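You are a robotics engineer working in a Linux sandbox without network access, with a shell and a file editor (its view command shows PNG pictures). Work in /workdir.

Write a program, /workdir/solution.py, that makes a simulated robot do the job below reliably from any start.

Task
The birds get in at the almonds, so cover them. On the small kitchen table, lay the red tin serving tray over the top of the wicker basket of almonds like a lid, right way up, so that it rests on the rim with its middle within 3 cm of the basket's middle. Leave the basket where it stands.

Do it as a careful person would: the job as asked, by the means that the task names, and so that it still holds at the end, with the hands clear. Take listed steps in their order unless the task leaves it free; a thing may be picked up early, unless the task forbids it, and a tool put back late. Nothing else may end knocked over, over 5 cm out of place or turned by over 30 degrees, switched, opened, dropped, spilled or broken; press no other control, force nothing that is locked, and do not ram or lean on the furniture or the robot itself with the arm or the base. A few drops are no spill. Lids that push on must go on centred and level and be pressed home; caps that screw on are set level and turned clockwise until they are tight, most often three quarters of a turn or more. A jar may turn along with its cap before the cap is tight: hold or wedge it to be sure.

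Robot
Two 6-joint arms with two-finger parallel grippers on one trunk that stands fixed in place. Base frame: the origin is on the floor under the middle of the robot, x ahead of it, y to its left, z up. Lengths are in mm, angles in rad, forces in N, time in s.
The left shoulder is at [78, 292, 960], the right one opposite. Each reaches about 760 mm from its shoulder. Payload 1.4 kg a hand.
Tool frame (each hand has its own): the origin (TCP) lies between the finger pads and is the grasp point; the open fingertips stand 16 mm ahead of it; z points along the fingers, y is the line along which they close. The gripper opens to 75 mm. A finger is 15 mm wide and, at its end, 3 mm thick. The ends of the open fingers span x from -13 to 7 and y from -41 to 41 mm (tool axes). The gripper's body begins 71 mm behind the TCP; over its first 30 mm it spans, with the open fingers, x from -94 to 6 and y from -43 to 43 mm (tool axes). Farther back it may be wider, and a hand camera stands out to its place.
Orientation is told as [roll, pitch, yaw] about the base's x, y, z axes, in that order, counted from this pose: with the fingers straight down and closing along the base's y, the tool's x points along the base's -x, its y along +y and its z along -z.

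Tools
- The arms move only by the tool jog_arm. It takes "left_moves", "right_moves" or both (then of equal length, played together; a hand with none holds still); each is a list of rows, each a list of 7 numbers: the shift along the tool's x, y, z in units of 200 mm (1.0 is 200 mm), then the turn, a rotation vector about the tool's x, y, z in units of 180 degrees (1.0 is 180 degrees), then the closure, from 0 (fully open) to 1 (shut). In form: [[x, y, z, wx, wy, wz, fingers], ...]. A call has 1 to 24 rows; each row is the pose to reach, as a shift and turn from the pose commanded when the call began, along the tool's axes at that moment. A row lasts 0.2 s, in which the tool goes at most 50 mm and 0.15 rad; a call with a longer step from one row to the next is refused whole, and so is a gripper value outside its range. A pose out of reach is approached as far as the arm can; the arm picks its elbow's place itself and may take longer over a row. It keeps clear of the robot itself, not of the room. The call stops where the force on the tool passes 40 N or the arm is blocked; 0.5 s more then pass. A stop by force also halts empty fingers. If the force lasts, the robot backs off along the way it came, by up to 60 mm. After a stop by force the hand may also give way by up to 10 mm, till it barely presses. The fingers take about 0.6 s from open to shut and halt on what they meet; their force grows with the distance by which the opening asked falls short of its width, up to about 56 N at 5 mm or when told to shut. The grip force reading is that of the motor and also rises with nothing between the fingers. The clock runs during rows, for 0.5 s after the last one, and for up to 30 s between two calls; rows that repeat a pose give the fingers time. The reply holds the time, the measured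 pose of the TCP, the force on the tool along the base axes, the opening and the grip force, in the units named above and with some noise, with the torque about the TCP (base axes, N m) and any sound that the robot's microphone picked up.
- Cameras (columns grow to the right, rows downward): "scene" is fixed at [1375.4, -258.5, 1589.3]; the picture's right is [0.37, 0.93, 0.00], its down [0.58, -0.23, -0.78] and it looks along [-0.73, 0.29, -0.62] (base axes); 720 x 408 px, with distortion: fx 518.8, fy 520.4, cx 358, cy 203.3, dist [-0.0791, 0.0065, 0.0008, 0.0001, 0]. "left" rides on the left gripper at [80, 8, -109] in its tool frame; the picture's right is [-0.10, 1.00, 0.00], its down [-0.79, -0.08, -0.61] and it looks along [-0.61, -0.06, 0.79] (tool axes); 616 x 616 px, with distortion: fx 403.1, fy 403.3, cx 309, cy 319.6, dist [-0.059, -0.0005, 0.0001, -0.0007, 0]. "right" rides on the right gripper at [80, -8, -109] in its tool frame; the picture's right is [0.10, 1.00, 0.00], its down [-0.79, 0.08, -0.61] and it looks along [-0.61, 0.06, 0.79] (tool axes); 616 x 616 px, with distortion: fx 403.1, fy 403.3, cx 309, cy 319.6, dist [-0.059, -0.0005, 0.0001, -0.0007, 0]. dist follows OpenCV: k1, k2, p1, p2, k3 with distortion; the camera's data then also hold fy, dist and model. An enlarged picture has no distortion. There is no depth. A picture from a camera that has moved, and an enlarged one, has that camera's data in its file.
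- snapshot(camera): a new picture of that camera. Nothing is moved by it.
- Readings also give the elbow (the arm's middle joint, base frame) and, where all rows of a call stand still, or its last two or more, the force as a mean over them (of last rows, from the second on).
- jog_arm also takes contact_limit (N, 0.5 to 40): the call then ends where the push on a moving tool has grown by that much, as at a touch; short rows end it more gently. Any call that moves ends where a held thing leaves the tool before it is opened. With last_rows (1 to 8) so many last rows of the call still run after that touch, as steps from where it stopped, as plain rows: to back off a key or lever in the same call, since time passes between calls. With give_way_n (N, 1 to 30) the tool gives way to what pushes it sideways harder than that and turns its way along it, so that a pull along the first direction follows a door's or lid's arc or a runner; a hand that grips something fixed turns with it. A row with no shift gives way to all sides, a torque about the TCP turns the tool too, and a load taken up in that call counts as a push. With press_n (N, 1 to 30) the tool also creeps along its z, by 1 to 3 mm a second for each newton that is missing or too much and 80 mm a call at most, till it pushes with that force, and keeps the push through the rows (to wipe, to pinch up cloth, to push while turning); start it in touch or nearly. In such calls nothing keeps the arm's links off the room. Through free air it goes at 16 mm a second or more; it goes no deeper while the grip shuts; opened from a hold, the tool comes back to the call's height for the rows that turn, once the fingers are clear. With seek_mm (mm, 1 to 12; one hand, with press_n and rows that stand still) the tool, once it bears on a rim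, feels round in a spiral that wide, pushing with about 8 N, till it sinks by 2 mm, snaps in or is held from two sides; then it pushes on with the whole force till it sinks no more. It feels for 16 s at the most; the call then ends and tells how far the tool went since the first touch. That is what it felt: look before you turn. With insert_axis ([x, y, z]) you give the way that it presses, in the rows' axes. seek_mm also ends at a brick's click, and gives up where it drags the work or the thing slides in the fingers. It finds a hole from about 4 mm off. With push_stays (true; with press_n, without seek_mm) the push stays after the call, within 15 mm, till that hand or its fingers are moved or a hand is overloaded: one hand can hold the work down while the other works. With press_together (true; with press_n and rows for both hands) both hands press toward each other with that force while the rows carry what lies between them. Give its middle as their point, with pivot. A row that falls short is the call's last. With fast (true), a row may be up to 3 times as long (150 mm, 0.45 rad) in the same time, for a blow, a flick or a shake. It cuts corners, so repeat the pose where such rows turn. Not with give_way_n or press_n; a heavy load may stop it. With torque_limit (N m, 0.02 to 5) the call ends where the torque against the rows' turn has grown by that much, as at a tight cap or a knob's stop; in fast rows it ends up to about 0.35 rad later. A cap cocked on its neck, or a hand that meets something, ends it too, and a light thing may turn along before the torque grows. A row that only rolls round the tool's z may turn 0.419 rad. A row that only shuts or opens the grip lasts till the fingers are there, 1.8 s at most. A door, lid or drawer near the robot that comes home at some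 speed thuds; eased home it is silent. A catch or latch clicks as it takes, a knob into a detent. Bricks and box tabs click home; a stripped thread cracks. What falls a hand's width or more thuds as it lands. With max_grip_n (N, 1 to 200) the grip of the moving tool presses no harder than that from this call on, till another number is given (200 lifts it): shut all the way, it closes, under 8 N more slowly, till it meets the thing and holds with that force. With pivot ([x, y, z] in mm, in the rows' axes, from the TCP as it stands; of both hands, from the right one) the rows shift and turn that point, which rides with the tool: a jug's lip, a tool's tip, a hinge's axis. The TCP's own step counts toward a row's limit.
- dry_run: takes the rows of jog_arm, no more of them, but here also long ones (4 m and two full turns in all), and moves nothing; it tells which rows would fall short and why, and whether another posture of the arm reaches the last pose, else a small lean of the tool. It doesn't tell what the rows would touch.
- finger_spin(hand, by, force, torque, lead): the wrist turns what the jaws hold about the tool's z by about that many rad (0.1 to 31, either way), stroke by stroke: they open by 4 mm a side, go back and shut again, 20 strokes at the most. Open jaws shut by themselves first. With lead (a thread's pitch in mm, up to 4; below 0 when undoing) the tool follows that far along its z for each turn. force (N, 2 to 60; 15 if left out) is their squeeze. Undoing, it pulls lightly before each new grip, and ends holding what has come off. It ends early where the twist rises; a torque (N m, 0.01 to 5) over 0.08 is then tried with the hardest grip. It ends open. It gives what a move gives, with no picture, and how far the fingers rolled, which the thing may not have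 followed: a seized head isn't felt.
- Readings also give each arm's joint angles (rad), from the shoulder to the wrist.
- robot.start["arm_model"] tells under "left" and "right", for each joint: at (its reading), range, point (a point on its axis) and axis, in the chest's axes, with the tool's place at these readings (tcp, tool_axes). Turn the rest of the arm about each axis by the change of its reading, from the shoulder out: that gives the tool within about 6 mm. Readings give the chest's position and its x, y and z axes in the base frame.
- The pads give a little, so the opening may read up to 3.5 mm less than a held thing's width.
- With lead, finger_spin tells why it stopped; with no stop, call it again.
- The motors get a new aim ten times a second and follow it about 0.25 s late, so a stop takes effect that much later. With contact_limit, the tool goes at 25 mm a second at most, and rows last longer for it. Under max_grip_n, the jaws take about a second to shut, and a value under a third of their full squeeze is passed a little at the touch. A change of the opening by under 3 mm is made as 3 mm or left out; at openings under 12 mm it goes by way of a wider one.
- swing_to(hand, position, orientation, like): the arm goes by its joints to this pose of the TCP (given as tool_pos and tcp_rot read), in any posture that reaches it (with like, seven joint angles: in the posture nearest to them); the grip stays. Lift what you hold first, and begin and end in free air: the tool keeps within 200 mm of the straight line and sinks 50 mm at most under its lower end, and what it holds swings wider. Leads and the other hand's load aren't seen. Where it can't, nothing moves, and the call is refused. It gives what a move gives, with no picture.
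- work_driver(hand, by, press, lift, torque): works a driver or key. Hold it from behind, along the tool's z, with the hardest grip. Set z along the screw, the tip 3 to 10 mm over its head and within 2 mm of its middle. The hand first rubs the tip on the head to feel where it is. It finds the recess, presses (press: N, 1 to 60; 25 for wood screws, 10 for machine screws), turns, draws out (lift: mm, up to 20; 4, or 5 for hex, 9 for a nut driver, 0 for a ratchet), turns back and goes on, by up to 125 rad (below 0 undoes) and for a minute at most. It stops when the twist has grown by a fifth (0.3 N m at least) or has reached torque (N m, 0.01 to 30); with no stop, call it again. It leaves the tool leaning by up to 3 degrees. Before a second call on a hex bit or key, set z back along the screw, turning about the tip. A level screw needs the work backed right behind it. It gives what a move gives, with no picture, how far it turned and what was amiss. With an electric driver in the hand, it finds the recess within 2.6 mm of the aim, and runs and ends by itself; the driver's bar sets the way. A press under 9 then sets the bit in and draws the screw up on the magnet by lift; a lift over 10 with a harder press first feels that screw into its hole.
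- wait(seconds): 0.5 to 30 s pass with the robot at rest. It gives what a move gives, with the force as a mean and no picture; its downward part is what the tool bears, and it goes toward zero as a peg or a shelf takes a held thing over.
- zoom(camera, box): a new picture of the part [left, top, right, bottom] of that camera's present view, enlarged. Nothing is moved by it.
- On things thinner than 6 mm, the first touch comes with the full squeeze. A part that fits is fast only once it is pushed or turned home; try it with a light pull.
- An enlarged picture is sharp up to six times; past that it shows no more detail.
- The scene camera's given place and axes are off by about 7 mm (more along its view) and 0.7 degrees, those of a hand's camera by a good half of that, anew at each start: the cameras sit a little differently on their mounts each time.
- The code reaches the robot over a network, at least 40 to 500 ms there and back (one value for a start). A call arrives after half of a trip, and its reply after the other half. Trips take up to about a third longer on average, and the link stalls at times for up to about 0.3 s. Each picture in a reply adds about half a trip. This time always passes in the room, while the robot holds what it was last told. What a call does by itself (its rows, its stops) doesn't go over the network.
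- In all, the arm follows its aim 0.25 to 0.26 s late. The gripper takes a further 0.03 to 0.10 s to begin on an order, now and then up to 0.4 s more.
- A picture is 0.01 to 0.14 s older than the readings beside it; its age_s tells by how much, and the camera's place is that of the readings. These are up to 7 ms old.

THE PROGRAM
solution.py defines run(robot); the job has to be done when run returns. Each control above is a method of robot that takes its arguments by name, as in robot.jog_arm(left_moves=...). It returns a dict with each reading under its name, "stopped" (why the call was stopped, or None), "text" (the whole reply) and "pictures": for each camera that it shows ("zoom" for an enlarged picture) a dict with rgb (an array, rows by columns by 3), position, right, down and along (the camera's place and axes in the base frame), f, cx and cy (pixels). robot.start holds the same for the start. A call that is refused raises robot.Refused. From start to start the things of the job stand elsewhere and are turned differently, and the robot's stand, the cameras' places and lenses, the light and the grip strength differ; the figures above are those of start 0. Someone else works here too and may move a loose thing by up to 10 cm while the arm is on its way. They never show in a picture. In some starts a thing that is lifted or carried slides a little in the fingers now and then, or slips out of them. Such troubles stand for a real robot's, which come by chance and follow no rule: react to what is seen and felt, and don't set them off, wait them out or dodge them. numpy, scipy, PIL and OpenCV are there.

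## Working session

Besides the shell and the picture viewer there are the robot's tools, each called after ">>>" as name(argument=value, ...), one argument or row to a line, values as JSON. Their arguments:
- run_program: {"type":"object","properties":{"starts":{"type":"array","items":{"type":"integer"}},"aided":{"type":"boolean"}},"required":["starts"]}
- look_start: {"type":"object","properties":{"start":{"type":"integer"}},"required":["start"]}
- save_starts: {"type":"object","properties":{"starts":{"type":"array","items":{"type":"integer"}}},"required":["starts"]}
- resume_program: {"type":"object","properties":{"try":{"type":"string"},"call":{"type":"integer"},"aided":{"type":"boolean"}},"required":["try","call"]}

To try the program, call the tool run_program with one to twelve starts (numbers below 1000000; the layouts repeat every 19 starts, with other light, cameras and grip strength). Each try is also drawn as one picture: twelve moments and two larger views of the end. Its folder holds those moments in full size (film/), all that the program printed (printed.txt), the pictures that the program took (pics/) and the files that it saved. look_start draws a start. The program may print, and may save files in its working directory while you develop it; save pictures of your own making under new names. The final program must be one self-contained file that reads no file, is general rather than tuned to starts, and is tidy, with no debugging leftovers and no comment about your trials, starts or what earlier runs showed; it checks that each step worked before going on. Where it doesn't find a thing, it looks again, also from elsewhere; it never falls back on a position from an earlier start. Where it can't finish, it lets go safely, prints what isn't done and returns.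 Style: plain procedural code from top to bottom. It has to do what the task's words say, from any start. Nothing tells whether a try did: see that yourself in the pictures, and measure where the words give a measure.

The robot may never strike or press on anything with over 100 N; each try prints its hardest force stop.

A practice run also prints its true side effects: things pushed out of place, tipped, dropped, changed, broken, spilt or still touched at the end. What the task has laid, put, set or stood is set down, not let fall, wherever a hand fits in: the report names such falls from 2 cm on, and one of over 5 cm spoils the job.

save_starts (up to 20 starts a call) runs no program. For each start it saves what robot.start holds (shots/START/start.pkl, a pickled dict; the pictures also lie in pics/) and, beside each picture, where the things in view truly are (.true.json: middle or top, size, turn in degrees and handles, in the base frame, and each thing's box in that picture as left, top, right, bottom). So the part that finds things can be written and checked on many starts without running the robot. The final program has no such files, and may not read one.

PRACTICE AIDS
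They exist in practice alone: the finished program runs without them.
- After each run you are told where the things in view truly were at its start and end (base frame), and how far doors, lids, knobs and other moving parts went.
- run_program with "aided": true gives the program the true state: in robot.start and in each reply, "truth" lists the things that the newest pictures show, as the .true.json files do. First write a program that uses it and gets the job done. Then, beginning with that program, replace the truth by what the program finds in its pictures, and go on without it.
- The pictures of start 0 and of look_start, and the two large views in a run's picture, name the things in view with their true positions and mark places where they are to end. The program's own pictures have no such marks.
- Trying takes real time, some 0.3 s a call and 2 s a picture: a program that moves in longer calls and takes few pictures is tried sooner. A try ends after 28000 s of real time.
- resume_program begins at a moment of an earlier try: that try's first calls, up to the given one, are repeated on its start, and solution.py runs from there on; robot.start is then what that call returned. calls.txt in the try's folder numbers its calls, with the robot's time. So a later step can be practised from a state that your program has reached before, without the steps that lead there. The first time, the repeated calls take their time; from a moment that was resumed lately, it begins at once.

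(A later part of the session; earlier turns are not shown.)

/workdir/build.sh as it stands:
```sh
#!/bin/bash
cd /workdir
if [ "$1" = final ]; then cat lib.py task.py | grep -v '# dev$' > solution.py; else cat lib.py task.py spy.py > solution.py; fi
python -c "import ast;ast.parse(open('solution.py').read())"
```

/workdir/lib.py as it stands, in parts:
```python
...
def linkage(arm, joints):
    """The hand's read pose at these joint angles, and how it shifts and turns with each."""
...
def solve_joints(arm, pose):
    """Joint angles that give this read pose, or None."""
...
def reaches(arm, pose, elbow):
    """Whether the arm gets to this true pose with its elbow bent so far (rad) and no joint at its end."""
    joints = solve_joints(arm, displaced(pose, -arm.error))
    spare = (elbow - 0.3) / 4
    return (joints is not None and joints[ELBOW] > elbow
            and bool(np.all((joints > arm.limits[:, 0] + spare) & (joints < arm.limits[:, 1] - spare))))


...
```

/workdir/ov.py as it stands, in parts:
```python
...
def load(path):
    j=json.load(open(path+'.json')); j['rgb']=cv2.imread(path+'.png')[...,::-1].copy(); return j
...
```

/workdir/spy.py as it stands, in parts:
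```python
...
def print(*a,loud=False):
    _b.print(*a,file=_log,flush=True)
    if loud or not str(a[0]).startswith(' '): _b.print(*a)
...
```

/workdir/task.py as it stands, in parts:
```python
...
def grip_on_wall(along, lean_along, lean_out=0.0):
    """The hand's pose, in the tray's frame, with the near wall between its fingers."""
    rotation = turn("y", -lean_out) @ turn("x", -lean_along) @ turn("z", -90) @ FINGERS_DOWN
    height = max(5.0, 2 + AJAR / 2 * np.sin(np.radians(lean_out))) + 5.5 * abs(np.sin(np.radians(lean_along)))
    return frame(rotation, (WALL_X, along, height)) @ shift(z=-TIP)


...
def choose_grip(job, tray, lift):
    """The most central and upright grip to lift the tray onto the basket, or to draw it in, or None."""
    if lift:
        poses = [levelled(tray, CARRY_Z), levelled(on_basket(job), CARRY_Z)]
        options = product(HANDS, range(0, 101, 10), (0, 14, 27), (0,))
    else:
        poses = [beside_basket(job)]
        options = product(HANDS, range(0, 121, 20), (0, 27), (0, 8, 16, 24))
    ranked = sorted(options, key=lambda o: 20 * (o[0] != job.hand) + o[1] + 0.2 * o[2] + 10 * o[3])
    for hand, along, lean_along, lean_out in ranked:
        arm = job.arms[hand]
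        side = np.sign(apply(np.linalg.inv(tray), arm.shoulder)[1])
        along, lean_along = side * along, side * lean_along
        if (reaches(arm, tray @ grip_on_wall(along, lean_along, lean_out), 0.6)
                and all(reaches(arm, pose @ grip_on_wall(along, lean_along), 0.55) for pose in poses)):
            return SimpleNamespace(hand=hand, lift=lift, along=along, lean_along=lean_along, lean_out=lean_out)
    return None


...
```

```bash
cd /workdir; ls runs | tail -30; cat runs/012_start9/log.txt | sed 's/  */ /g; s/\.0\b//g; s/np\.float64//g' | cut -c1-170 | head -120
```

```text
002_start2
003_start3
006_start1
007_start0
007_start11
008_start6
008_start7
009_start0
009_start16
009_start5
010_start1
010_start12
010_start4
010_start6
011_start16
011_start2
011_start6
011_start7
012_start10
012_start13
012_start14
012_start15
012_start17
012_start18
012_start8
012_start9
013_start9
 TRUE tin [669, 7, 771] 135 0 [760, 782]
 TRUE alm [431, 205, 775] 45 0 [760, 790]
 TRUE yel [612, 329, 868] 100 0 [760, 976]
 basket [442 198 760 | r-0 p-0 y44.1] 0.92 True
 tray [674 -0 762.8 | r-0.2 p-1.1 y44.2] 0.74
 calibrated [673 0 762.8 | r-0.3 p-0.7 y44.3] [133, 129, 618, 408]
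 basket [442 198 760 | r-0 p-0 y44] 0.95 True
 plan {'hand': 'left', 'lift': False, 'along': (60), 'lean_along': (27), 'lean_out': 0}
 #3 t5 r 8 [ 222 -158 999] [0.3 0.2 0. ] F [1 1 0] o 74.9 0 q [104 79 34] 
 off [-2.6 -0.2 0.8] [-0.3 0.1 0. ]
 view extra 0.4
 #4 t8 l 14 [496 30 904] [ 3. -17.5 -21.1] F [-9 7 -1] o 74.9 0 q [40 67 11] 
 off [-0.3 -1.3 -2. ] [ 0.3 -0.2 -0.5]
 basket [442 198 760 | r-0 p-0 y44.2] 0.94 False
 tray [673 0 760.3 | r-0.1 p-0.1 y44.3] 0.76
 sight [665 13 746.8 | r2.7 p1.8 y43.4] 0.89
 err [ 0.1 -13.8 3.4 -0.7 -3.2 1. ]
 plan {'hand': 'left', 'lift': False, 'along': (80), 'lean_along': (27), 'lean_out': 0}
 #7 t14 l 14 [522 14 826] [ -1.4 -24.8 -45.7] F [-2 1 1] o 30.4 0.2 q [ 58 42 -13] 
 off [ 1.1 1.7 -7.9] [ 0.5 0.5 -0.4]
 basket [442 198 760 | r-0 p-0 y44.2] 0.95 False
 tray [673 0 760.2 | r-0.1 p-0.1 y44.3] 0.76
 sight [672 1 761.1 | r-0.1 p-0.2 y44.7] 0.52
 err [ 1.4 -12.4 3. -0.8 -2.9 0.6]
 #10 t17 l 8 [525 10 798] [ -2.1 -23.9 -45.7] F [-7 3 0] o 30.4 0 q [ 56 40 -13] 
 off [ 0.1 -1.4 -6.1] [-0. 0.2 -0.1]
 tip [-106.6 94. 27. ]
 #11 t20 l 8 [536 0 779] [ -2. -24.7 -45.6] F [-6 4 1] o 30.4 0.1 q [ 51 39 -13] 
 off [-1.5 -0.5 -6. ] [ 0.3 -0.1 0.1]
 tip [-105.9 79. 7.4]
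 #12 t21 l 3 [535 -1 779] [ -1.9 -24.7 -45.8] F [-7 5 1] o 2.6 52.9 q [ 51 40 -13] 
 off [ 0. 0. -6.] [0.3 0. 0.3]
 TRUE tin [671, 8, 771] 135 0 [760, 782]
 tray [675 1 760.4 | r-0.1 p-0.1 y44.1] 0.71
 steer [615 -58 760 | r0 p0 y44.3]
 #14 t25 l 14 [483 -55 779] [ -1.5 -24.7 -44.4] F [ 4 -2 0] o 2.6 53 q [59 35 -4] 
 off [-10.2 1.7 -0.8] [ 0.1 0.4 -1.3]
 TRUE tin [619, -41, 771] 137 0 [760, 782]
 tray [623 -48 761.3 | r-0.2 p0.2 y46.2] 0.87
 (basket [442 198 760 | r-0 p-0 y44.2] 0.9375
 in hand [-110 79 6.7 | r-27.1 p-0.3 y-0.7]
 steer [578 -20 760 | r0 p0 y44.3]
 #16 t29 l 10 [446 -28 778] [ -1.6 -26.1 -46.3] F [ 5 -4 -1] o 2.6 53 q [83 22 -6] 
 off [-2.2 9.7 0.1] [ 1.6 -0.2 -0. ]
 TRUE tin [582, -22, 771] 134 0 [760, 782]
 tray [587 -28 762.3 | r-0.5 p0 y43.8] 0.93
 (basket [442 198 760 | r-0 p-0 y44.2] 0.9375
 in hand [-109 80 5.2 | r-28.2 p-0.1 y-0.2]
 #18 t31 l 3 [445 -28 778] [ -1.9 -25.9 -46.4] F [ 4 -3 -1] o 45.4 0.1 q [83 22 -6] 
 off [-0.7 8.9 -0.2] [ 1.3 -0.5 0.2]
 TRUE tin [584, -21, 771] 134 0 [760, 782]
 #19 t34 l 10 [421 -6 835] [ -2. -25.5 -46.3] F [ 4 -3 -1] o 45.4 0.1 q [90 27 -6] 
 off [1.9 0.8 5. ] [-0.4 -0.1 -0.1]
 basket [442 198 760 | r-0 p-0 y44.3] 0.93 False
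 tray [590 -27 762.2 | r-0.4 p-0 y43.2] 0.97
 plan {'hand': 'left', 'lift': True, 'along': (10), 'lean_along': (27), 'lean_out': 0}
 view extra 0.4
 #21 t38 l 9 [447 -18 903] [ 2.6 -14.6 -23.4] F [-6 6 -2] o 74.9 0.1 q [40 71 16] 
 off [-0.9 -0.7 -3.9] [ 0.4 -0.2 0.2]
 basket [442 198 760 | r-0 p-0 y44.2] 0.94 False
 tray [590 -27 761.8 | r-0.3 p0.1 y43.2] 0.98
 sight [588 -25 761.4 | r0.4 p0.1 y43] 0.79
 err [ 2. -15. 0.8 -1. -3.3 0.9]
 plan {'hand': 'left', 'lift': True, 'along': (10), 'lean_along': (27), 'lean_out': 0}
 #24 t43 l 14 [485 -60 830] [ -1.3 -24.7 -46.6] F [-1 0 2] o 30.4 0 q [50 45 -6] 
 off [ 0.3 2.1 -9. ] [ 0.7 0.5 -0.4]
 basket [442 198 760 | r-0 p-0 y44.2] 0.94 False
 tray [590 -27 761.8 | r-0.3 p0.1 y43.2] 0.98
 sight [591 -27 759.9 | r-0 p-0.3 y43.4] 0.42
 err [ 1.5 -15.4 1.6 -1.3 -3. 0.7]
 #27 t47 l 8 [489 -64 799] [ -1.8 -23.6 -47. ] F [-5 4 1] o 30.4 0 q [47 44 -6] 
 off [ 1.1 0.4 -6. ] [ 0.2 0.2 -0.1]
 tip [-108.4 22.7 25.9]
 #28 t49 l 7 [500 -74 781] [ -1.7 -24.6 -46.9] F [-2 2 1] o 30.4 0 q [40 44 -6] 
 off [ 0.3 2.8 -7. ] [ 0.8 -0. 0.1]
 tip [-106.8 7.5 8.5]
 #29 t51 l 3 [500 -74 780] [ -1.8 -24.4 -46.9] F [-5 5 0] o 2.6 52.8 q [39 45 -6] 
 off [ 0.7 2.8 -5.7] [ 0.6 -0.1 0.1]
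 TRUE tin [585, -20, 771] 134 0 [760, 782]
 tray [590 -27 762 | r-0.4 p-0.1 y43.2] 0.94
 sag [ 5. -13.2 25.8] [-3.4 -1.6 -0.1]
 steer [590 -27 808 | r0 p0 y44.3]
 short 4
 #31 t54 l 13 [500 -76 834] [ -2.4 -23.8 -45.8] F [ 3 -3 -3] o 2.6 53.2 q [18 63 -5] 
 off [ 5.5 -10.1 17.9] [-3.6 -2.1 0.1]
 TRUE tin [591, -27, 838] 135 2 [819, 857]
 TRUE tin [587, -24, 830] 135 1 [815, 845]
 tray [594 -30 824.8 | r-1.8 p1.3 y44.2] 0.94
 (basket [442 198 760 | r-0 p-0 y44.2] 0.9464285714285714
 in hand [-109 14 -5.5 | r-24.9 p-0.4 y-0.3]
 steer [555 28 808 | r0 p0 y44.3]
 #33 t58 l 12 [455 -19 809] [ -1.1 -22.2 -47.3] F [-5 3 -5] o 2.6 52.8 q [73 35 -8] 
 off [ 10.3 -13.8 24.6] [-3.5 -2.1 1.1]
 TRUE tin [524, 48, 780] 133 3 [761, 800]
 TRUE alm [402, 243, 775] 43 0 [760, 790]
 TRUE tin [528, 45, 786] 133 2 [768, 804]
 tray [531 41 773.2 | r1.8 p0.5 y43] 0.96
 (basket [415 235 760 | r-0 p-0 y42.4] 0.6785714285714286
 in hand [-106 -10 22 | r-26.9 p-0.9 y-0.1]
 steer [555 28 808 | r0 p0 y44.3]
 #35 t62 l 9 [482 -33 854] [ -1. -24.5 -45.5] F [-3 2 -3] o 2.6 53.1 q [58 45 -7] 
 off [ 9.7 -11.7 13.5] [-3. -2.6 0.5]
 TRUE tin [566, 21, 846] 135 3 [826, 865]
 tray [570 16 833.8 | r-3.5 p0.6 y44.9] 0.97
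 (basket [415 235 760 | r-0 p-0 y42.5] 0.7321428571428571
 in hand [-107 7 6.8 | r-23.9 p-0.9 y-0.2]
 steer [530 73 808 | r0 p0 y44.3]
 #37 t66 l 13 [443 24 823] [ -0.6 -20.5 -45.8] F [ 4 -4 -4] o 2.6 52.7 q [ 83 34 -10] 
 off [ 8.6 -10.7 18.3] [-3.4 -2.8 -0.2]
 TRUE tin [528, 80, 815] 135 1 [800, 829]
 tray [533 75 802.3 | r0.3 p0.1 y44.8] 0.97
 (basket [415 235 760 | r-0 p-0 y42.3] 0.6071428571428571
 in hand [-109 9 7.4 | r-23.8 p-0.8 y-0.2]
 steer [492 131 808 | r0 p0 y44.3]
 #39 t70 l 12 [401 81 832] [ -0.2 -20.8 -46.1] F [ 3 -3 -4] o 2.6 53.2 q [105 27 -13] 
 off [ 9. -11.1 14.7] [-3.5 -2.4 -0.7]
 TRUE tin [487, 138, 826] 135 1 [811, 841]
 tray [491 133 811.3 | r0 p-0.6 y44.7] 0.97
 (basket False 0
 in hand [-110 8 8.8 | r-23.8 p-0.6 y-0.2]
```

```bash
cd /workdir; cat t11.py; cat t13.py; ls runs/012_start9 runs/012_start9/film
```

```text
from solution import *
import pickle,json,time,builtins,solution,sys
solution.print=lambda *a:None
def f(job,p): return p and '%s %s s%d a%d o%d%s'%(p.hand[0],'lift' if p.lift else 'draw',p.along,p.lean_along,p.lean_out,'' if reaches(job.arms[p.hand],viewpoint(job,p),0.5) else '!')
for i in range(19):
    s=pickle.load(open(f'shots/{i}/start.pkl','rb')); job=begin(SimpleNamespace(start=s)); th=json.load(open(f'shots/{i}/pics/000_scene.true.json'))['things']
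    T=facing_away(frame(turn('z',th[0]['yaw']-90),(*th[0]['centre'][:2],760))); job.basket=frame(turn('z',th[1]['yaw']),(*th[1]['centre'][:2],760)); job.heading=yaw_of(T)
    t0=time.time(); out=[]
    for d in((0,0),(50,0),(100,0),(70,-50)):
        job.tray=T@shift(*d); out.append(f(job,make_plan(job)))
    job.tray=beside_basket(job)
    builtins.print(i,apply(np.linalg.inv(on_basket(job)),T[:3,3])[:2].round(),th[1]['centre'][:2],out,'|',f(job,make_plan(job)),round(time.time()-t0,1))
import re,sys,glob,numpy as np
for f in sys.argv[1:]:
    L=open(f+'/log.txt').read().split('\n'); q=None; out=[]; tr=[]
    for l in L:
        m=re.match(r'\s+#(\d+) t(\d+) (\w) (\d+) .* o ([\d.]+) .* q \[\s*(-?\d+)\s+(-?\d+)',l)
        if m: q0=q; q=int(m[6]); n=int(m[4]); o=float(m[5]); tr=[]
        m=re.match(r'\s+TRUE tin \[([\d.-]+), ([\d.-]+), ([\d.]+)\]',l)
        if m: tr.append(float(m[3]))
        m=re.match(r'\s+in hand \[(\S+) (\S+) (\S+)',l)
        if m and 1<o<9: out.append('%d>%d:%.0f%s'%(q0,q,float(m[3]),'(%+d)'%(tr[-1]-tr[0]) if len(tr)>1 else ''))
    print(f[5:],' '.join(out))
runs/012_start9:
calls.txt
data.pkl
film
film.png
log.txt
pics
printed.txt
solution.py

runs/012_start9/film:
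00_0s.png
01_0s.png
02_14s.png
03_20s.png
04_31s.png
05_38s.png
06_49s.png
07_54s.png
08_70s.png
09_77s.png
10_90s.png
11_90s.png
```

```bash
cd /workdir; cat > t14.py <<'EOF'
import sys,pickle,numpy as np
src=open('lib.py').read(); exec(src)
np.set_printoptions(precision=1,suppress=True,linewidth=200)
for r in sys.argv[1:]:
    data,arms=pickle.load(open(r+'/data.pkl','rb')); print(r)
    prev={}
    for h,q,cmd,M,tray,o,n in data:
        arm=SimpleNamespace(**arms[h])
        qc=solve_joints(arm,cmd); qm=solve_joints(arm,M)
        if qc is None or qm is None: print('none'); continue
        dq=qm-prev.get(h,qm); prev[h]=qm
        tool,slope=linkage(arm,qm)
        tq=slope.T@np.r_[0,0,2.,np.cross(tray[:3,3]-tool[:3,3],[0,0,2.])] if tray is not None else 0
        if 1<o<9: print(h[0],'%2d'%n,'z%.0f'%tray[2,3],'off',' '.join('%5.1f'%x for x in np.degrees(qc-qm)),'| dq',' '.join('%5.1f'%x for x in np.degrees(dq)),'| tq',' '.join('%4.0f'%x for x in tq))
        elif n>3: print(h[0],'%2d'%n,'    ','off',' '.join('%5.1f'%x for x in np.degrees(qc-qm)),'| dq',' '.join('%5.1f'%x for x in np.degrees(dq)))
EOF
python t14.py runs/012_start9 runs/012_start10 runs/012_start13
```

```text
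runs/012_start9
r  8      off   0.1  -0.5   0.3   0.3   0.3   0.1 | dq   0.0   0.0   0.0   0.0   0.0   0.0
l 14      off   0.2   1.0  -1.3   0.6   0.2  -0.4 | dq   0.0   0.0   0.0   0.0   0.0   0.0
l 14      off  -0.3   0.8   0.1  -0.3  -0.6  -0.5 | dq  -2.3   0.7  17.7 -25.5 -14.1 -25.1
l  8      off  -0.0   0.9  -0.3  -0.6  -0.2  -0.0 | dq   0.0   4.5  -2.2  -1.2  -0.4  -0.1
l  8      off   0.2   1.0  -0.6  -0.2   0.3   0.2 | dq   0.3   5.0  -5.0  -0.9   0.0   0.5
l  3 z760 off   0.0   0.9  -0.5  -0.2   0.2   0.2 | dq   0.2   0.0  -0.1   0.0   0.1  -0.0 | tq    0 -1320 -842 -350  109  -87
l 14 z760 off   0.9  -0.5   1.0  -0.4  -0.6  -0.2 | dq   8.2  -4.1   8.0  -4.8   4.3   8.8 | tq    0 -1291 -829 -346  287 -148
l 10 z761 off   0.3  -0.9   1.3   1.2   0.4   0.1 | dq   0.1 -11.9  23.6 -13.0  -1.0  -1.6 | tq    0 -1272 -874 -430  158 -106
l 10      off  -0.2  -0.9   0.3   0.2  -0.1  -0.3 | dq  -0.3 -11.9   7.0   5.3  -0.2  -0.2
l  9      off   0.2   0.9  -0.8   0.4   0.3   0.4 | dq   1.2  18.1 -49.6  43.3  11.8  22.9
l 14      off  -0.2   0.7   0.5  -0.5  -0.6  -0.4 | dq  -0.7   4.0  10.6 -25.8 -10.9 -22.8
l  8      off  -0.2   0.6   0.1  -0.4  -0.3  -0.2 | dq  -0.1   5.3  -3.2  -0.9  -0.5  -0.5
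l  7      off  -0.0   0.6   0.3  -0.1   0.1   0.1 | dq   0.0   5.9  -7.4   0.5  -0.0   0.1
l  3 z760 off  -0.0   0.2   0.8  -0.4   0.2   0.0 | dq   0.0   0.4  -0.5   0.3  -0.0   0.0 | tq    0 -1193 -695 -194  155  -80
l 13 z762 off   0.1  -3.5   3.9  -4.1   1.6  -0.6 | dq   0.0   3.0 -18.5  16.1  -0.1   1.0 | tq    0 -1194 -687 -188  157  -79
l 12 z825 off  -0.4  -1.7  -1.9  -0.1   1.8   0.0 | dq  -1.4 -24.1  52.0 -26.1   0.4  -2.8 | tq    0 -1208 -806 -330  131  -74
l  9 z773 off  -0.2  -0.5  -1.4  -1.4   2.1  -0.6 | dq  -0.6   2.8 -15.1  10.0   0.3   1.3 | tq    0 -1023 -605 -104  149  -70
l 13 z834 off  -0.0  -2.1  -0.1  -1.6   1.9  -1.0 | dq  -2.4 -10.5  25.2 -10.7  -0.1  -2.7 | tq    0 -1121 -769 -300  116  -61
l 12 z802 off  -0.3  -1.8  -0.2  -1.8   1.0  -1.4 | dq  -3.1 -14.5  21.8  -7.4  -0.8  -3.3 | tq    0 -1001 -758 -317  112  -65
l 12 z811 off  -0.3  -1.4  -0.3  -2.0   0.9  -1.1 | dq  -4.9 -12.4  17.4  -4.6  -2.6  -5.0 | tq    0 -880 -743 -325   90  -69
l  5 z809 off  -0.2  -1.7  -0.0  -2.3   1.1  -0.9 | dq  -0.8  -1.3   2.4  -0.9  -0.3  -0.5 | tq    0 -754 -630 -216  138  -72
l  6 z808 off  -0.1  -0.2  -0.3  -2.2   1.0  -0.9 | dq   0.0   0.7   2.5  -4.6   0.0   0.1 | tq    0 -737 -607 -210  147  -78
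l  5 z799 off  -0.0  -0.0  -0.8  -1.6   1.3  -0.7 | dq   0.0   1.5   0.1  -0.2  -0.2  -0.2 | tq    0 -740 -596 -209  148  -75
l  6 z789 off   0.0  -0.4  -0.4  -0.3   0.6  -0.3 | dq   0.1   0.4  -0.0   0.9  -0.4   0.3 | tq    0 -734 -586 -200  150  -72
l 10      off   0.0  -0.5  -0.8   0.7  -0.1  -0.1 | dq  -2.0 -12.7  -0.6  14.3  -0.5  -1.8
runs/012_start10
r  8      off  -0.0  -0.5   0.1   0.4   0.4  -0.0 | dq   0.0   0.0   0.0   0.0   0.0   0.0
l 14      off   0.2   0.7  -1.4   0.7   0.3  -0.3 | dq   0.0   0.0   0.0   0.0   0.0   0.0
l 15      off   0.3   0.8   0.3  -0.3  -0.4  -0.3 | dq   2.9   0.5  17.5 -34.4  -8.2 -22.0
l  8      off   0.4   0.9  -0.2  -0.3  -0.0   0.2 | dq   0.6   3.2  -0.1  -3.2  -0.1   0.1
l  7      off   0.3   1.0  -0.0  -0.3   0.1   0.5 | dq   0.3   5.0  -5.6  -0.1   0.2   0.3
l  3 z760 off   0.3   1.0  -0.1  -0.1   0.1   0.1 | dq   0.0  -0.0   0.1  -0.2   0.0   0.4 | tq    0 -1181 -700 -205  222 -144
l 14 z760 off   0.1  -0.7  -1.9  -0.7   1.5  -0.8 | dq  -0.1  -1.6  -9.5  10.8  -0.1   0.0 | tq    0 -1182 -706 -202  218 -143
l 12 z814 off  -0.2  -2.4  -0.4  -1.8   1.5  -1.0 | dq  -2.2 -18.4  37.2 -17.3  -0.4  -1.7 | tq    0 -1199 -821 -343  180 -121
l  5 z797 off  -0.3  -2.3  -0.3  -2.2   1.8  -1.0 | dq  -0.3  -1.3   0.5  -0.3   0.1  -0.6 | tq    0 -1067 -697 -218  206 -135
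l 12 z807 off  -0.2  -2.3   0.2  -2.7   1.3  -0.9 | dq  -3.6 -13.4  21.7  -8.3  -1.2  -2.9 | tq    0 -1086 -814 -362  152 -114
l 12 z812 off  -0.1  -2.0  -0.0  -2.7   1.2  -1.1 | dq  -5.0 -11.8  17.8  -5.8  -2.8  -4.1 | tq    0 -977 -803 -377  130 -115
l 11 z811 off  -0.2  -1.6  -0.2  -2.6   0.9  -1.0 | dq  -5.7  -9.5  12.7  -3.0  -2.5  -5.1 | tq    0 -869 -779 -369  115 -116
l  6 z810 off  -0.2  -0.2  -0.3  -2.7   1.6  -1.2 | dq  -0.2   2.0   1.7  -4.4   0.0  -0.5 | tq    0 -773 -666 -276  171 -138
l  5 z796 off   0.0  -0.1  -1.5  -1.8   1.5  -0.7 | dq   0.1   1.8  -0.1  -0.3   0.9  -0.2 | tq    0 -772 -649 -269  179 -133
l  6 z787 off   0.1  -0.7  -0.0  -0.1   0.5  -0.5 | dq  -0.2   0.1  -0.2   0.8  -0.8   0.4 | tq    0 -766 -641 -261  184 -134
l 10      off  -0.1  -0.7  -0.4   0.2  -0.3  -0.1 | dq  -2.1 -13.6  -0.4  15.2  -0.8  -1.8
runs/012_start13
l 10      off  -0.5  -0.7  -0.3   0.3  -0.1  -0.4 | dq   0.0   0.0   0.0   0.0   0.0   0.0
r  9      off  -0.2   0.7  -0.7   0.6  -0.2   0.5 | dq   0.0   0.0   0.0   0.0   0.0   0.0
r 14      off  -0.2   0.2   0.4  -0.4   0.0   0.4 | dq  -6.2   5.6   5.8 -10.7   1.5  19.9
r  8      off  -0.3  -0.1   0.2  -0.2   0.0   0.2 | dq  -0.3   0.3   6.0  -6.1  -0.1   0.3
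r  7      off  -0.3   0.5   0.7  -0.4   0.0   0.0 | dq  -0.0   0.5   2.0  -3.7   0.0   0.1
r  5      off  -0.2   0.7   0.2  -0.3   0.0  -0.0 | dq  -0.1   0.5   0.9  -0.4  -0.0  -0.2
r  3 z760 off  -0.2   0.5   0.5  -0.3   0.1  -0.1 | dq  -0.0   0.1  -0.3   0.1  -0.1   0.1 | tq    0 -1122 -649 -157 -175    4
r 13 z759 off  -0.1  -1.8  -1.0  -1.0  -1.6   0.1 | dq   0.1  -1.4  -8.7  10.8   0.5   0.0 | tq    0 -1122 -654 -150 -172    3
r 12 z805 off   0.3  -1.9  -1.2  -1.1  -1.2   0.5 | dq   7.3  -7.6  14.6  -8.1  -0.1   7.4 | tq    0 -1133 -702 -205  -18   -1
r 12 z805 off   0.1  -2.4  -0.4  -1.7  -1.1   0.3 | dq   8.2  -1.6   2.6  -1.3   0.2   8.1 | tq    0 -1117 -694 -198   23   -2
r 12 z806 off   0.1  -1.1  -1.5  -1.6  -0.9   0.5 | dq   7.8  -0.1  -1.3   0.8  -0.2   7.7 | tq    0 -1123 -701 -203   46   -4
r 12 z812 off   0.2  -0.2  -1.9  -1.1  -0.7   0.3 | dq   7.5   4.3  -8.3   3.1  -0.1   7.8 | tq    0 -1138 -694 -191   68   -7
r  8 z812 off   0.1  -0.3  -1.2  -1.8  -0.5   0.2 | dq   3.9   6.1 -11.5   6.4   0.0   3.4 | tq    0 -1183 -710 -206   18   -3
r  6 z809 off  -0.0  -1.9   1.4  -3.0  -0.1   0.1 | dq   0.1   0.5   3.9  -4.6  -0.5   0.0 | tq    0 -1206 -732 -228  -51   -1
r  6 z789 off   0.1   0.6  -1.7   0.6   0.5  -0.3 | dq   0.0  -0.4   1.0   0.1  -0.2   0.4 | tq    0 -1208 -735 -232  -53   -2
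r 11      off   0.0   0.5   0.5  -0.3  -0.0  -0.1 | dq  -0.3  -1.2 -15.1  15.6   0.0  -0.1
```

```bash
cd /workdir; cp task.py task_v1.py; cp lib.py lib_v1.py; python t11.py 2>&1 | cut -c1-200; python - <<'EOF'
s=open('/workdir/task.py').read()
s=s.replace("all(reaches(arm, pose @ grip_on_wall(along, lean_along), 0.55) for pose in poses)","all(reaches(arm, pose @ grip_on_wall(along, lean_along), 0.7) for pose in poses)")
open('/workdir/task.py','w').write(s)
EOF
./build.sh; echo; python t11.py 2>&1 | cut -c1-200
```

```text
0 [  10. -270.] [502.0, 205.0] ['l draw s80 a27 o0', 'l draw s100 a27 o0', 'l draw s120 a27 o0', 'l draw s120 a27 o16'] | l lift s50 a27 o0 4.4
1 [ -16. -264.] [450.0, -210.0] ['r lift s0 a0 o0', 'r lift s0 a0 o0', 'r lift s0 a0 o0', 'r lift s0 a0 o0'] | r lift s0 a0 o0 0.1
2 [ -42. -292.] [431.0, 205.0] ['l lift s30 a27 o0', 'l lift s40 a27 o0', 'l lift s50 a27 o0', 'l draw s100 a27 o0'] | r lift s0 a0 o0 1.2
3 [ -49. -308.] [431.0, 205.0] ['r lift s30 a0 o0', 'l lift s50 a27 o0', 'l draw s60 a27 o0', 'l draw s100 a27 o0'] | r lift s0 a0 o0 1.4
4 [ -68. -314.] [431.0, 205.0] ['r lift s0 a0 o0', 'r draw s0 a27 o0', 'l draw s60 a27 o0', 'r draw s0 a27 o8'] | r lift s0 a0 o0 1.3
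5 [  -8. -315.] [467.0, 240.0] ['l draw s60 a27 o0', 'l draw s80 a27 o0', 'l draw s100 a27 o0', 'l draw s120 a27 o8'] | l lift s0 a27 o0 2.6
6 [   9. -245.] [502.0, 276.0] ['l lift s20 a27 o0', 'l lift s40 a27 o0', 'l draw s80 a27 o0', 'l draw s100 a27 o0'] | l lift s10 a27 o0 1.6
7 [ -60. -319.] [467.0, 240.0] ['r draw s0 a27 o0', 'l draw s80 a27 o0', 'l draw s80 a27 o0', 'l draw s120 a27 o0'] | l lift s0 a27 o0 2.5
8 [   7. -266.] [467.0, 240.0] ['l lift s30 a27 o0', 'l lift s40 a27 o0', 'l draw s60 a27 o0', 'l draw s100 a27 o0'] | l lift s0 a27 o0 1.7
9 [  28. -308.] [431.0, 205.0] ['l draw s60 a27 o0', 'l draw s80 a27 o0', 'l draw s100 a27 o0', 'l draw s120 a27 o0'] | r lift s0 a0 o0 2.3
10 [ -57. -264.] [467.0, 240.0] ['l lift s10 a27 o0', 'l lift s20 a27 o0', 'l lift s30 a27 o0', 'l draw s80 a27 o0'] | l lift s0 a27 o0 0.9
11 [ -69. -267.] [502.0, 276.0] ['l lift s20 a27 o0', 'l lift s30 a27 o0', 'l lift s50 a27 o0', 'l draw s80 a27 o0'] | l lift s10 a27 o0 1.2
12 [   5. -250.] [502.0, 205.0] ['l lift s60 a27 o0', 'l lift s70 a27 o0', 'l draw s100 a27 o0', 'l draw s120 a27 o8'] | l lift s50 a27 o0 3.5
13 [ -63. -299.] [431.0, 205.0] ['r lift s0 a0 o0', 'l lift s40 a27 o0', 'l lift s50 a27 o0', 'r draw s0 a27 o8'] | r lift s0 a0 o0 1.1
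14 [   8. -250.] [431.0, 205.0] ['l lift s0 a27 o0', 'l lift s10 a27 o0', 'l lift s30 a27 o0', 'l draw s60 a27 o0'] | r lift s0 a0 o0 0.8
15 [ -24. -270.] [467.0, 240.0] ['l lift s20 a27 o0', 'l lift s30 a27 o0', 'l lift s50 a27 o0', 'l draw s100 a27 o0'] | l lift s0 a27 o0 1.5
16 [   4. -244.] [537.0, 240.0] ['l lift s70 a27 o0', 'l draw s80 a27 o0', 'l draw s120 a27 o0', 'l draw s120 a27 o16'] | l lift s60 a27 o0 3.8
17 [ -41. -256.] [467.0, 240.0] ['l lift s0 a27 o0', 'l lift s20 a27 o0', 'l lift s30 a27 o0', 'l draw s80 a27 o0'] | l lift s0 a27 o0 0.9
18 [ -74. -246.] [502.0, 276.0] ['l lift s0 a27 o0', 'l lift s10 a27 o0', 'l lift s30 a27 o0', 'l draw s60 a27 o0'] | l lift s10 a27 o0 0.8

0 [  10. -270.] [502.0, 205.0] ['l draw s80 a27 o0', 'l draw s100 a27 o0', 'l draw s120 a27 o0', 'l draw s120 a27 o16'] | l lift s50 a27 o0 4.4
1 [ -16. -264.] [450.0, -210.0] ['r lift s0 a0 o0', 'r lift s0 a0 o0', 'r lift s0 a0 o0', 'r lift s0 a0 o0'] | r lift s0 a0 o0 0.1
2 [ -42. -292.] [431.0, 205.0] ['l lift s40 a27 o0', 'l lift s50 a27 o0', 'l draw s40 a27 o0', 'l draw s100 a27 o0'] | l lift s0 a27 o0 1.5
3 [ -49. -308.] [431.0, 205.0] ['l lift s50 a27 o0', 'r draw s20 a27 o0', 'l draw s60 a27 o0', 'l draw s100 a27 o0'] | l lift s0 a27 o0 2.2
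4 [ -68. -314.] [431.0, 205.0] ['r draw s0 a0 o0', 'r draw s0 a27 o0', 'l draw s60 a27 o0', 'r draw s0 a27 o8'] | l lift s0 a27 o0 2.1
5 [  -8. -315.] [467.0, 240.0] ['l draw s60 a27 o0', 'l draw s80 a27 o0', 'l draw s100 a27 o0', 'l draw s120 a27 o8'] | l lift s0 a27 o0 3.2
6 [   9. -245.] [502.0, 276.0] ['l lift s30 a27 o0', 'l lift s50 a27 o0', 'l draw s80 a27 o0', 'l draw s100 a27 o0'] | l lift s10 a27 o0 2.1
7 [ -60. -319.] [467.0, 240.0] ['r draw s0 a27 o0', 'l draw s80 a27 o0', 'l draw s80 a27 o0', 'l draw s120 a27 o0'] | l lift s0 a27 o0 2.6
8 [   7. -266.] [467.0, 240.0] ['l lift s30 a27 o0', 'l lift s50 a27 o0', 'l draw s60 a27 o0', 'l draw s100 a27 o0'] | l lift s0 a27 o0 1.8
9 [  28. -308.] [431.0, 205.0] ['l draw s60 a27 o0', 'l draw s80 a27 o0', 'l draw s100 a27 o0', 'l draw s120 a27 o0'] | l lift s0 a27 o0 2.8
10 [ -57. -264.] [467.0, 240.0] ['l lift s20 a27 o0', 'l lift s30 a27 o0', 'l lift s40 a27 o0', 'l draw s80 a27 o0'] | l lift s0 a27 o0 1.2
11 [ -69. -267.] [502.0, 276.0] ['l lift s30 a27 o0', 'l lift s40 a27 o0', 'l draw s60 a27 o0', 'l draw s80 a27 o0'] | l lift s10 a27 o0 1.8
12 [   5. -250.] [502.0, 205.0] ['l lift s70 a27 o0', 'l draw s80 a27 o0', 'l draw s100 a27 o0', 'l draw s120 a27 o8'] | l lift s50 a27 o0 3.9
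13 [ -63. -299.] [431.0, 205.0] ['l lift s40 a27 o0', 'l lift s50 a27 o0', 'l draw s60 a27 o0', 'r draw s0 a27 o8'] | l lift s0 a27 o0 1.7
14 [   8. -250.] [431.0, 205.0] ['l lift s0 a27 o0', 'l lift s20 a27 o0', 'l lift s30 a27 o0', 'l draw s60 a27 o0'] | l lift s0 a27 o0 1.2
15 [ -24. -270.] [467.0, 240.0] ['l lift s30 a27 o0', 'l lift s40 a27 o0', 'l draw s60 a27 o0', 'l draw s100 a27 o0'] | l lift s0 a27 o0 1.9
16 [   4. -244.] [537.0, 240.0] ['l lift s80 a27 o0', 'l draw s80 a27 o0', 'l draw s120 a27 o0', 'l draw s120 a27 o16'] | l lift s60 a27 o0 3.5
17 [ -41. -256.] [467.0, 240.0] ['l lift s10 a27 o0', 'l lift s20 a27 o0', 'l lift s40 a27 o0', 'l draw s80 a27 o0'] | l lift s0 a27 o0 0.8
18 [ -74. -246.] [502.0, 276.0] ['l lift s0 a27 o0', 'l lift s20 a27 o0', 'l lift s40 a27 o0', 'l draw s60 a27 o0'] | l lift s10 a27 o0 0.9
```

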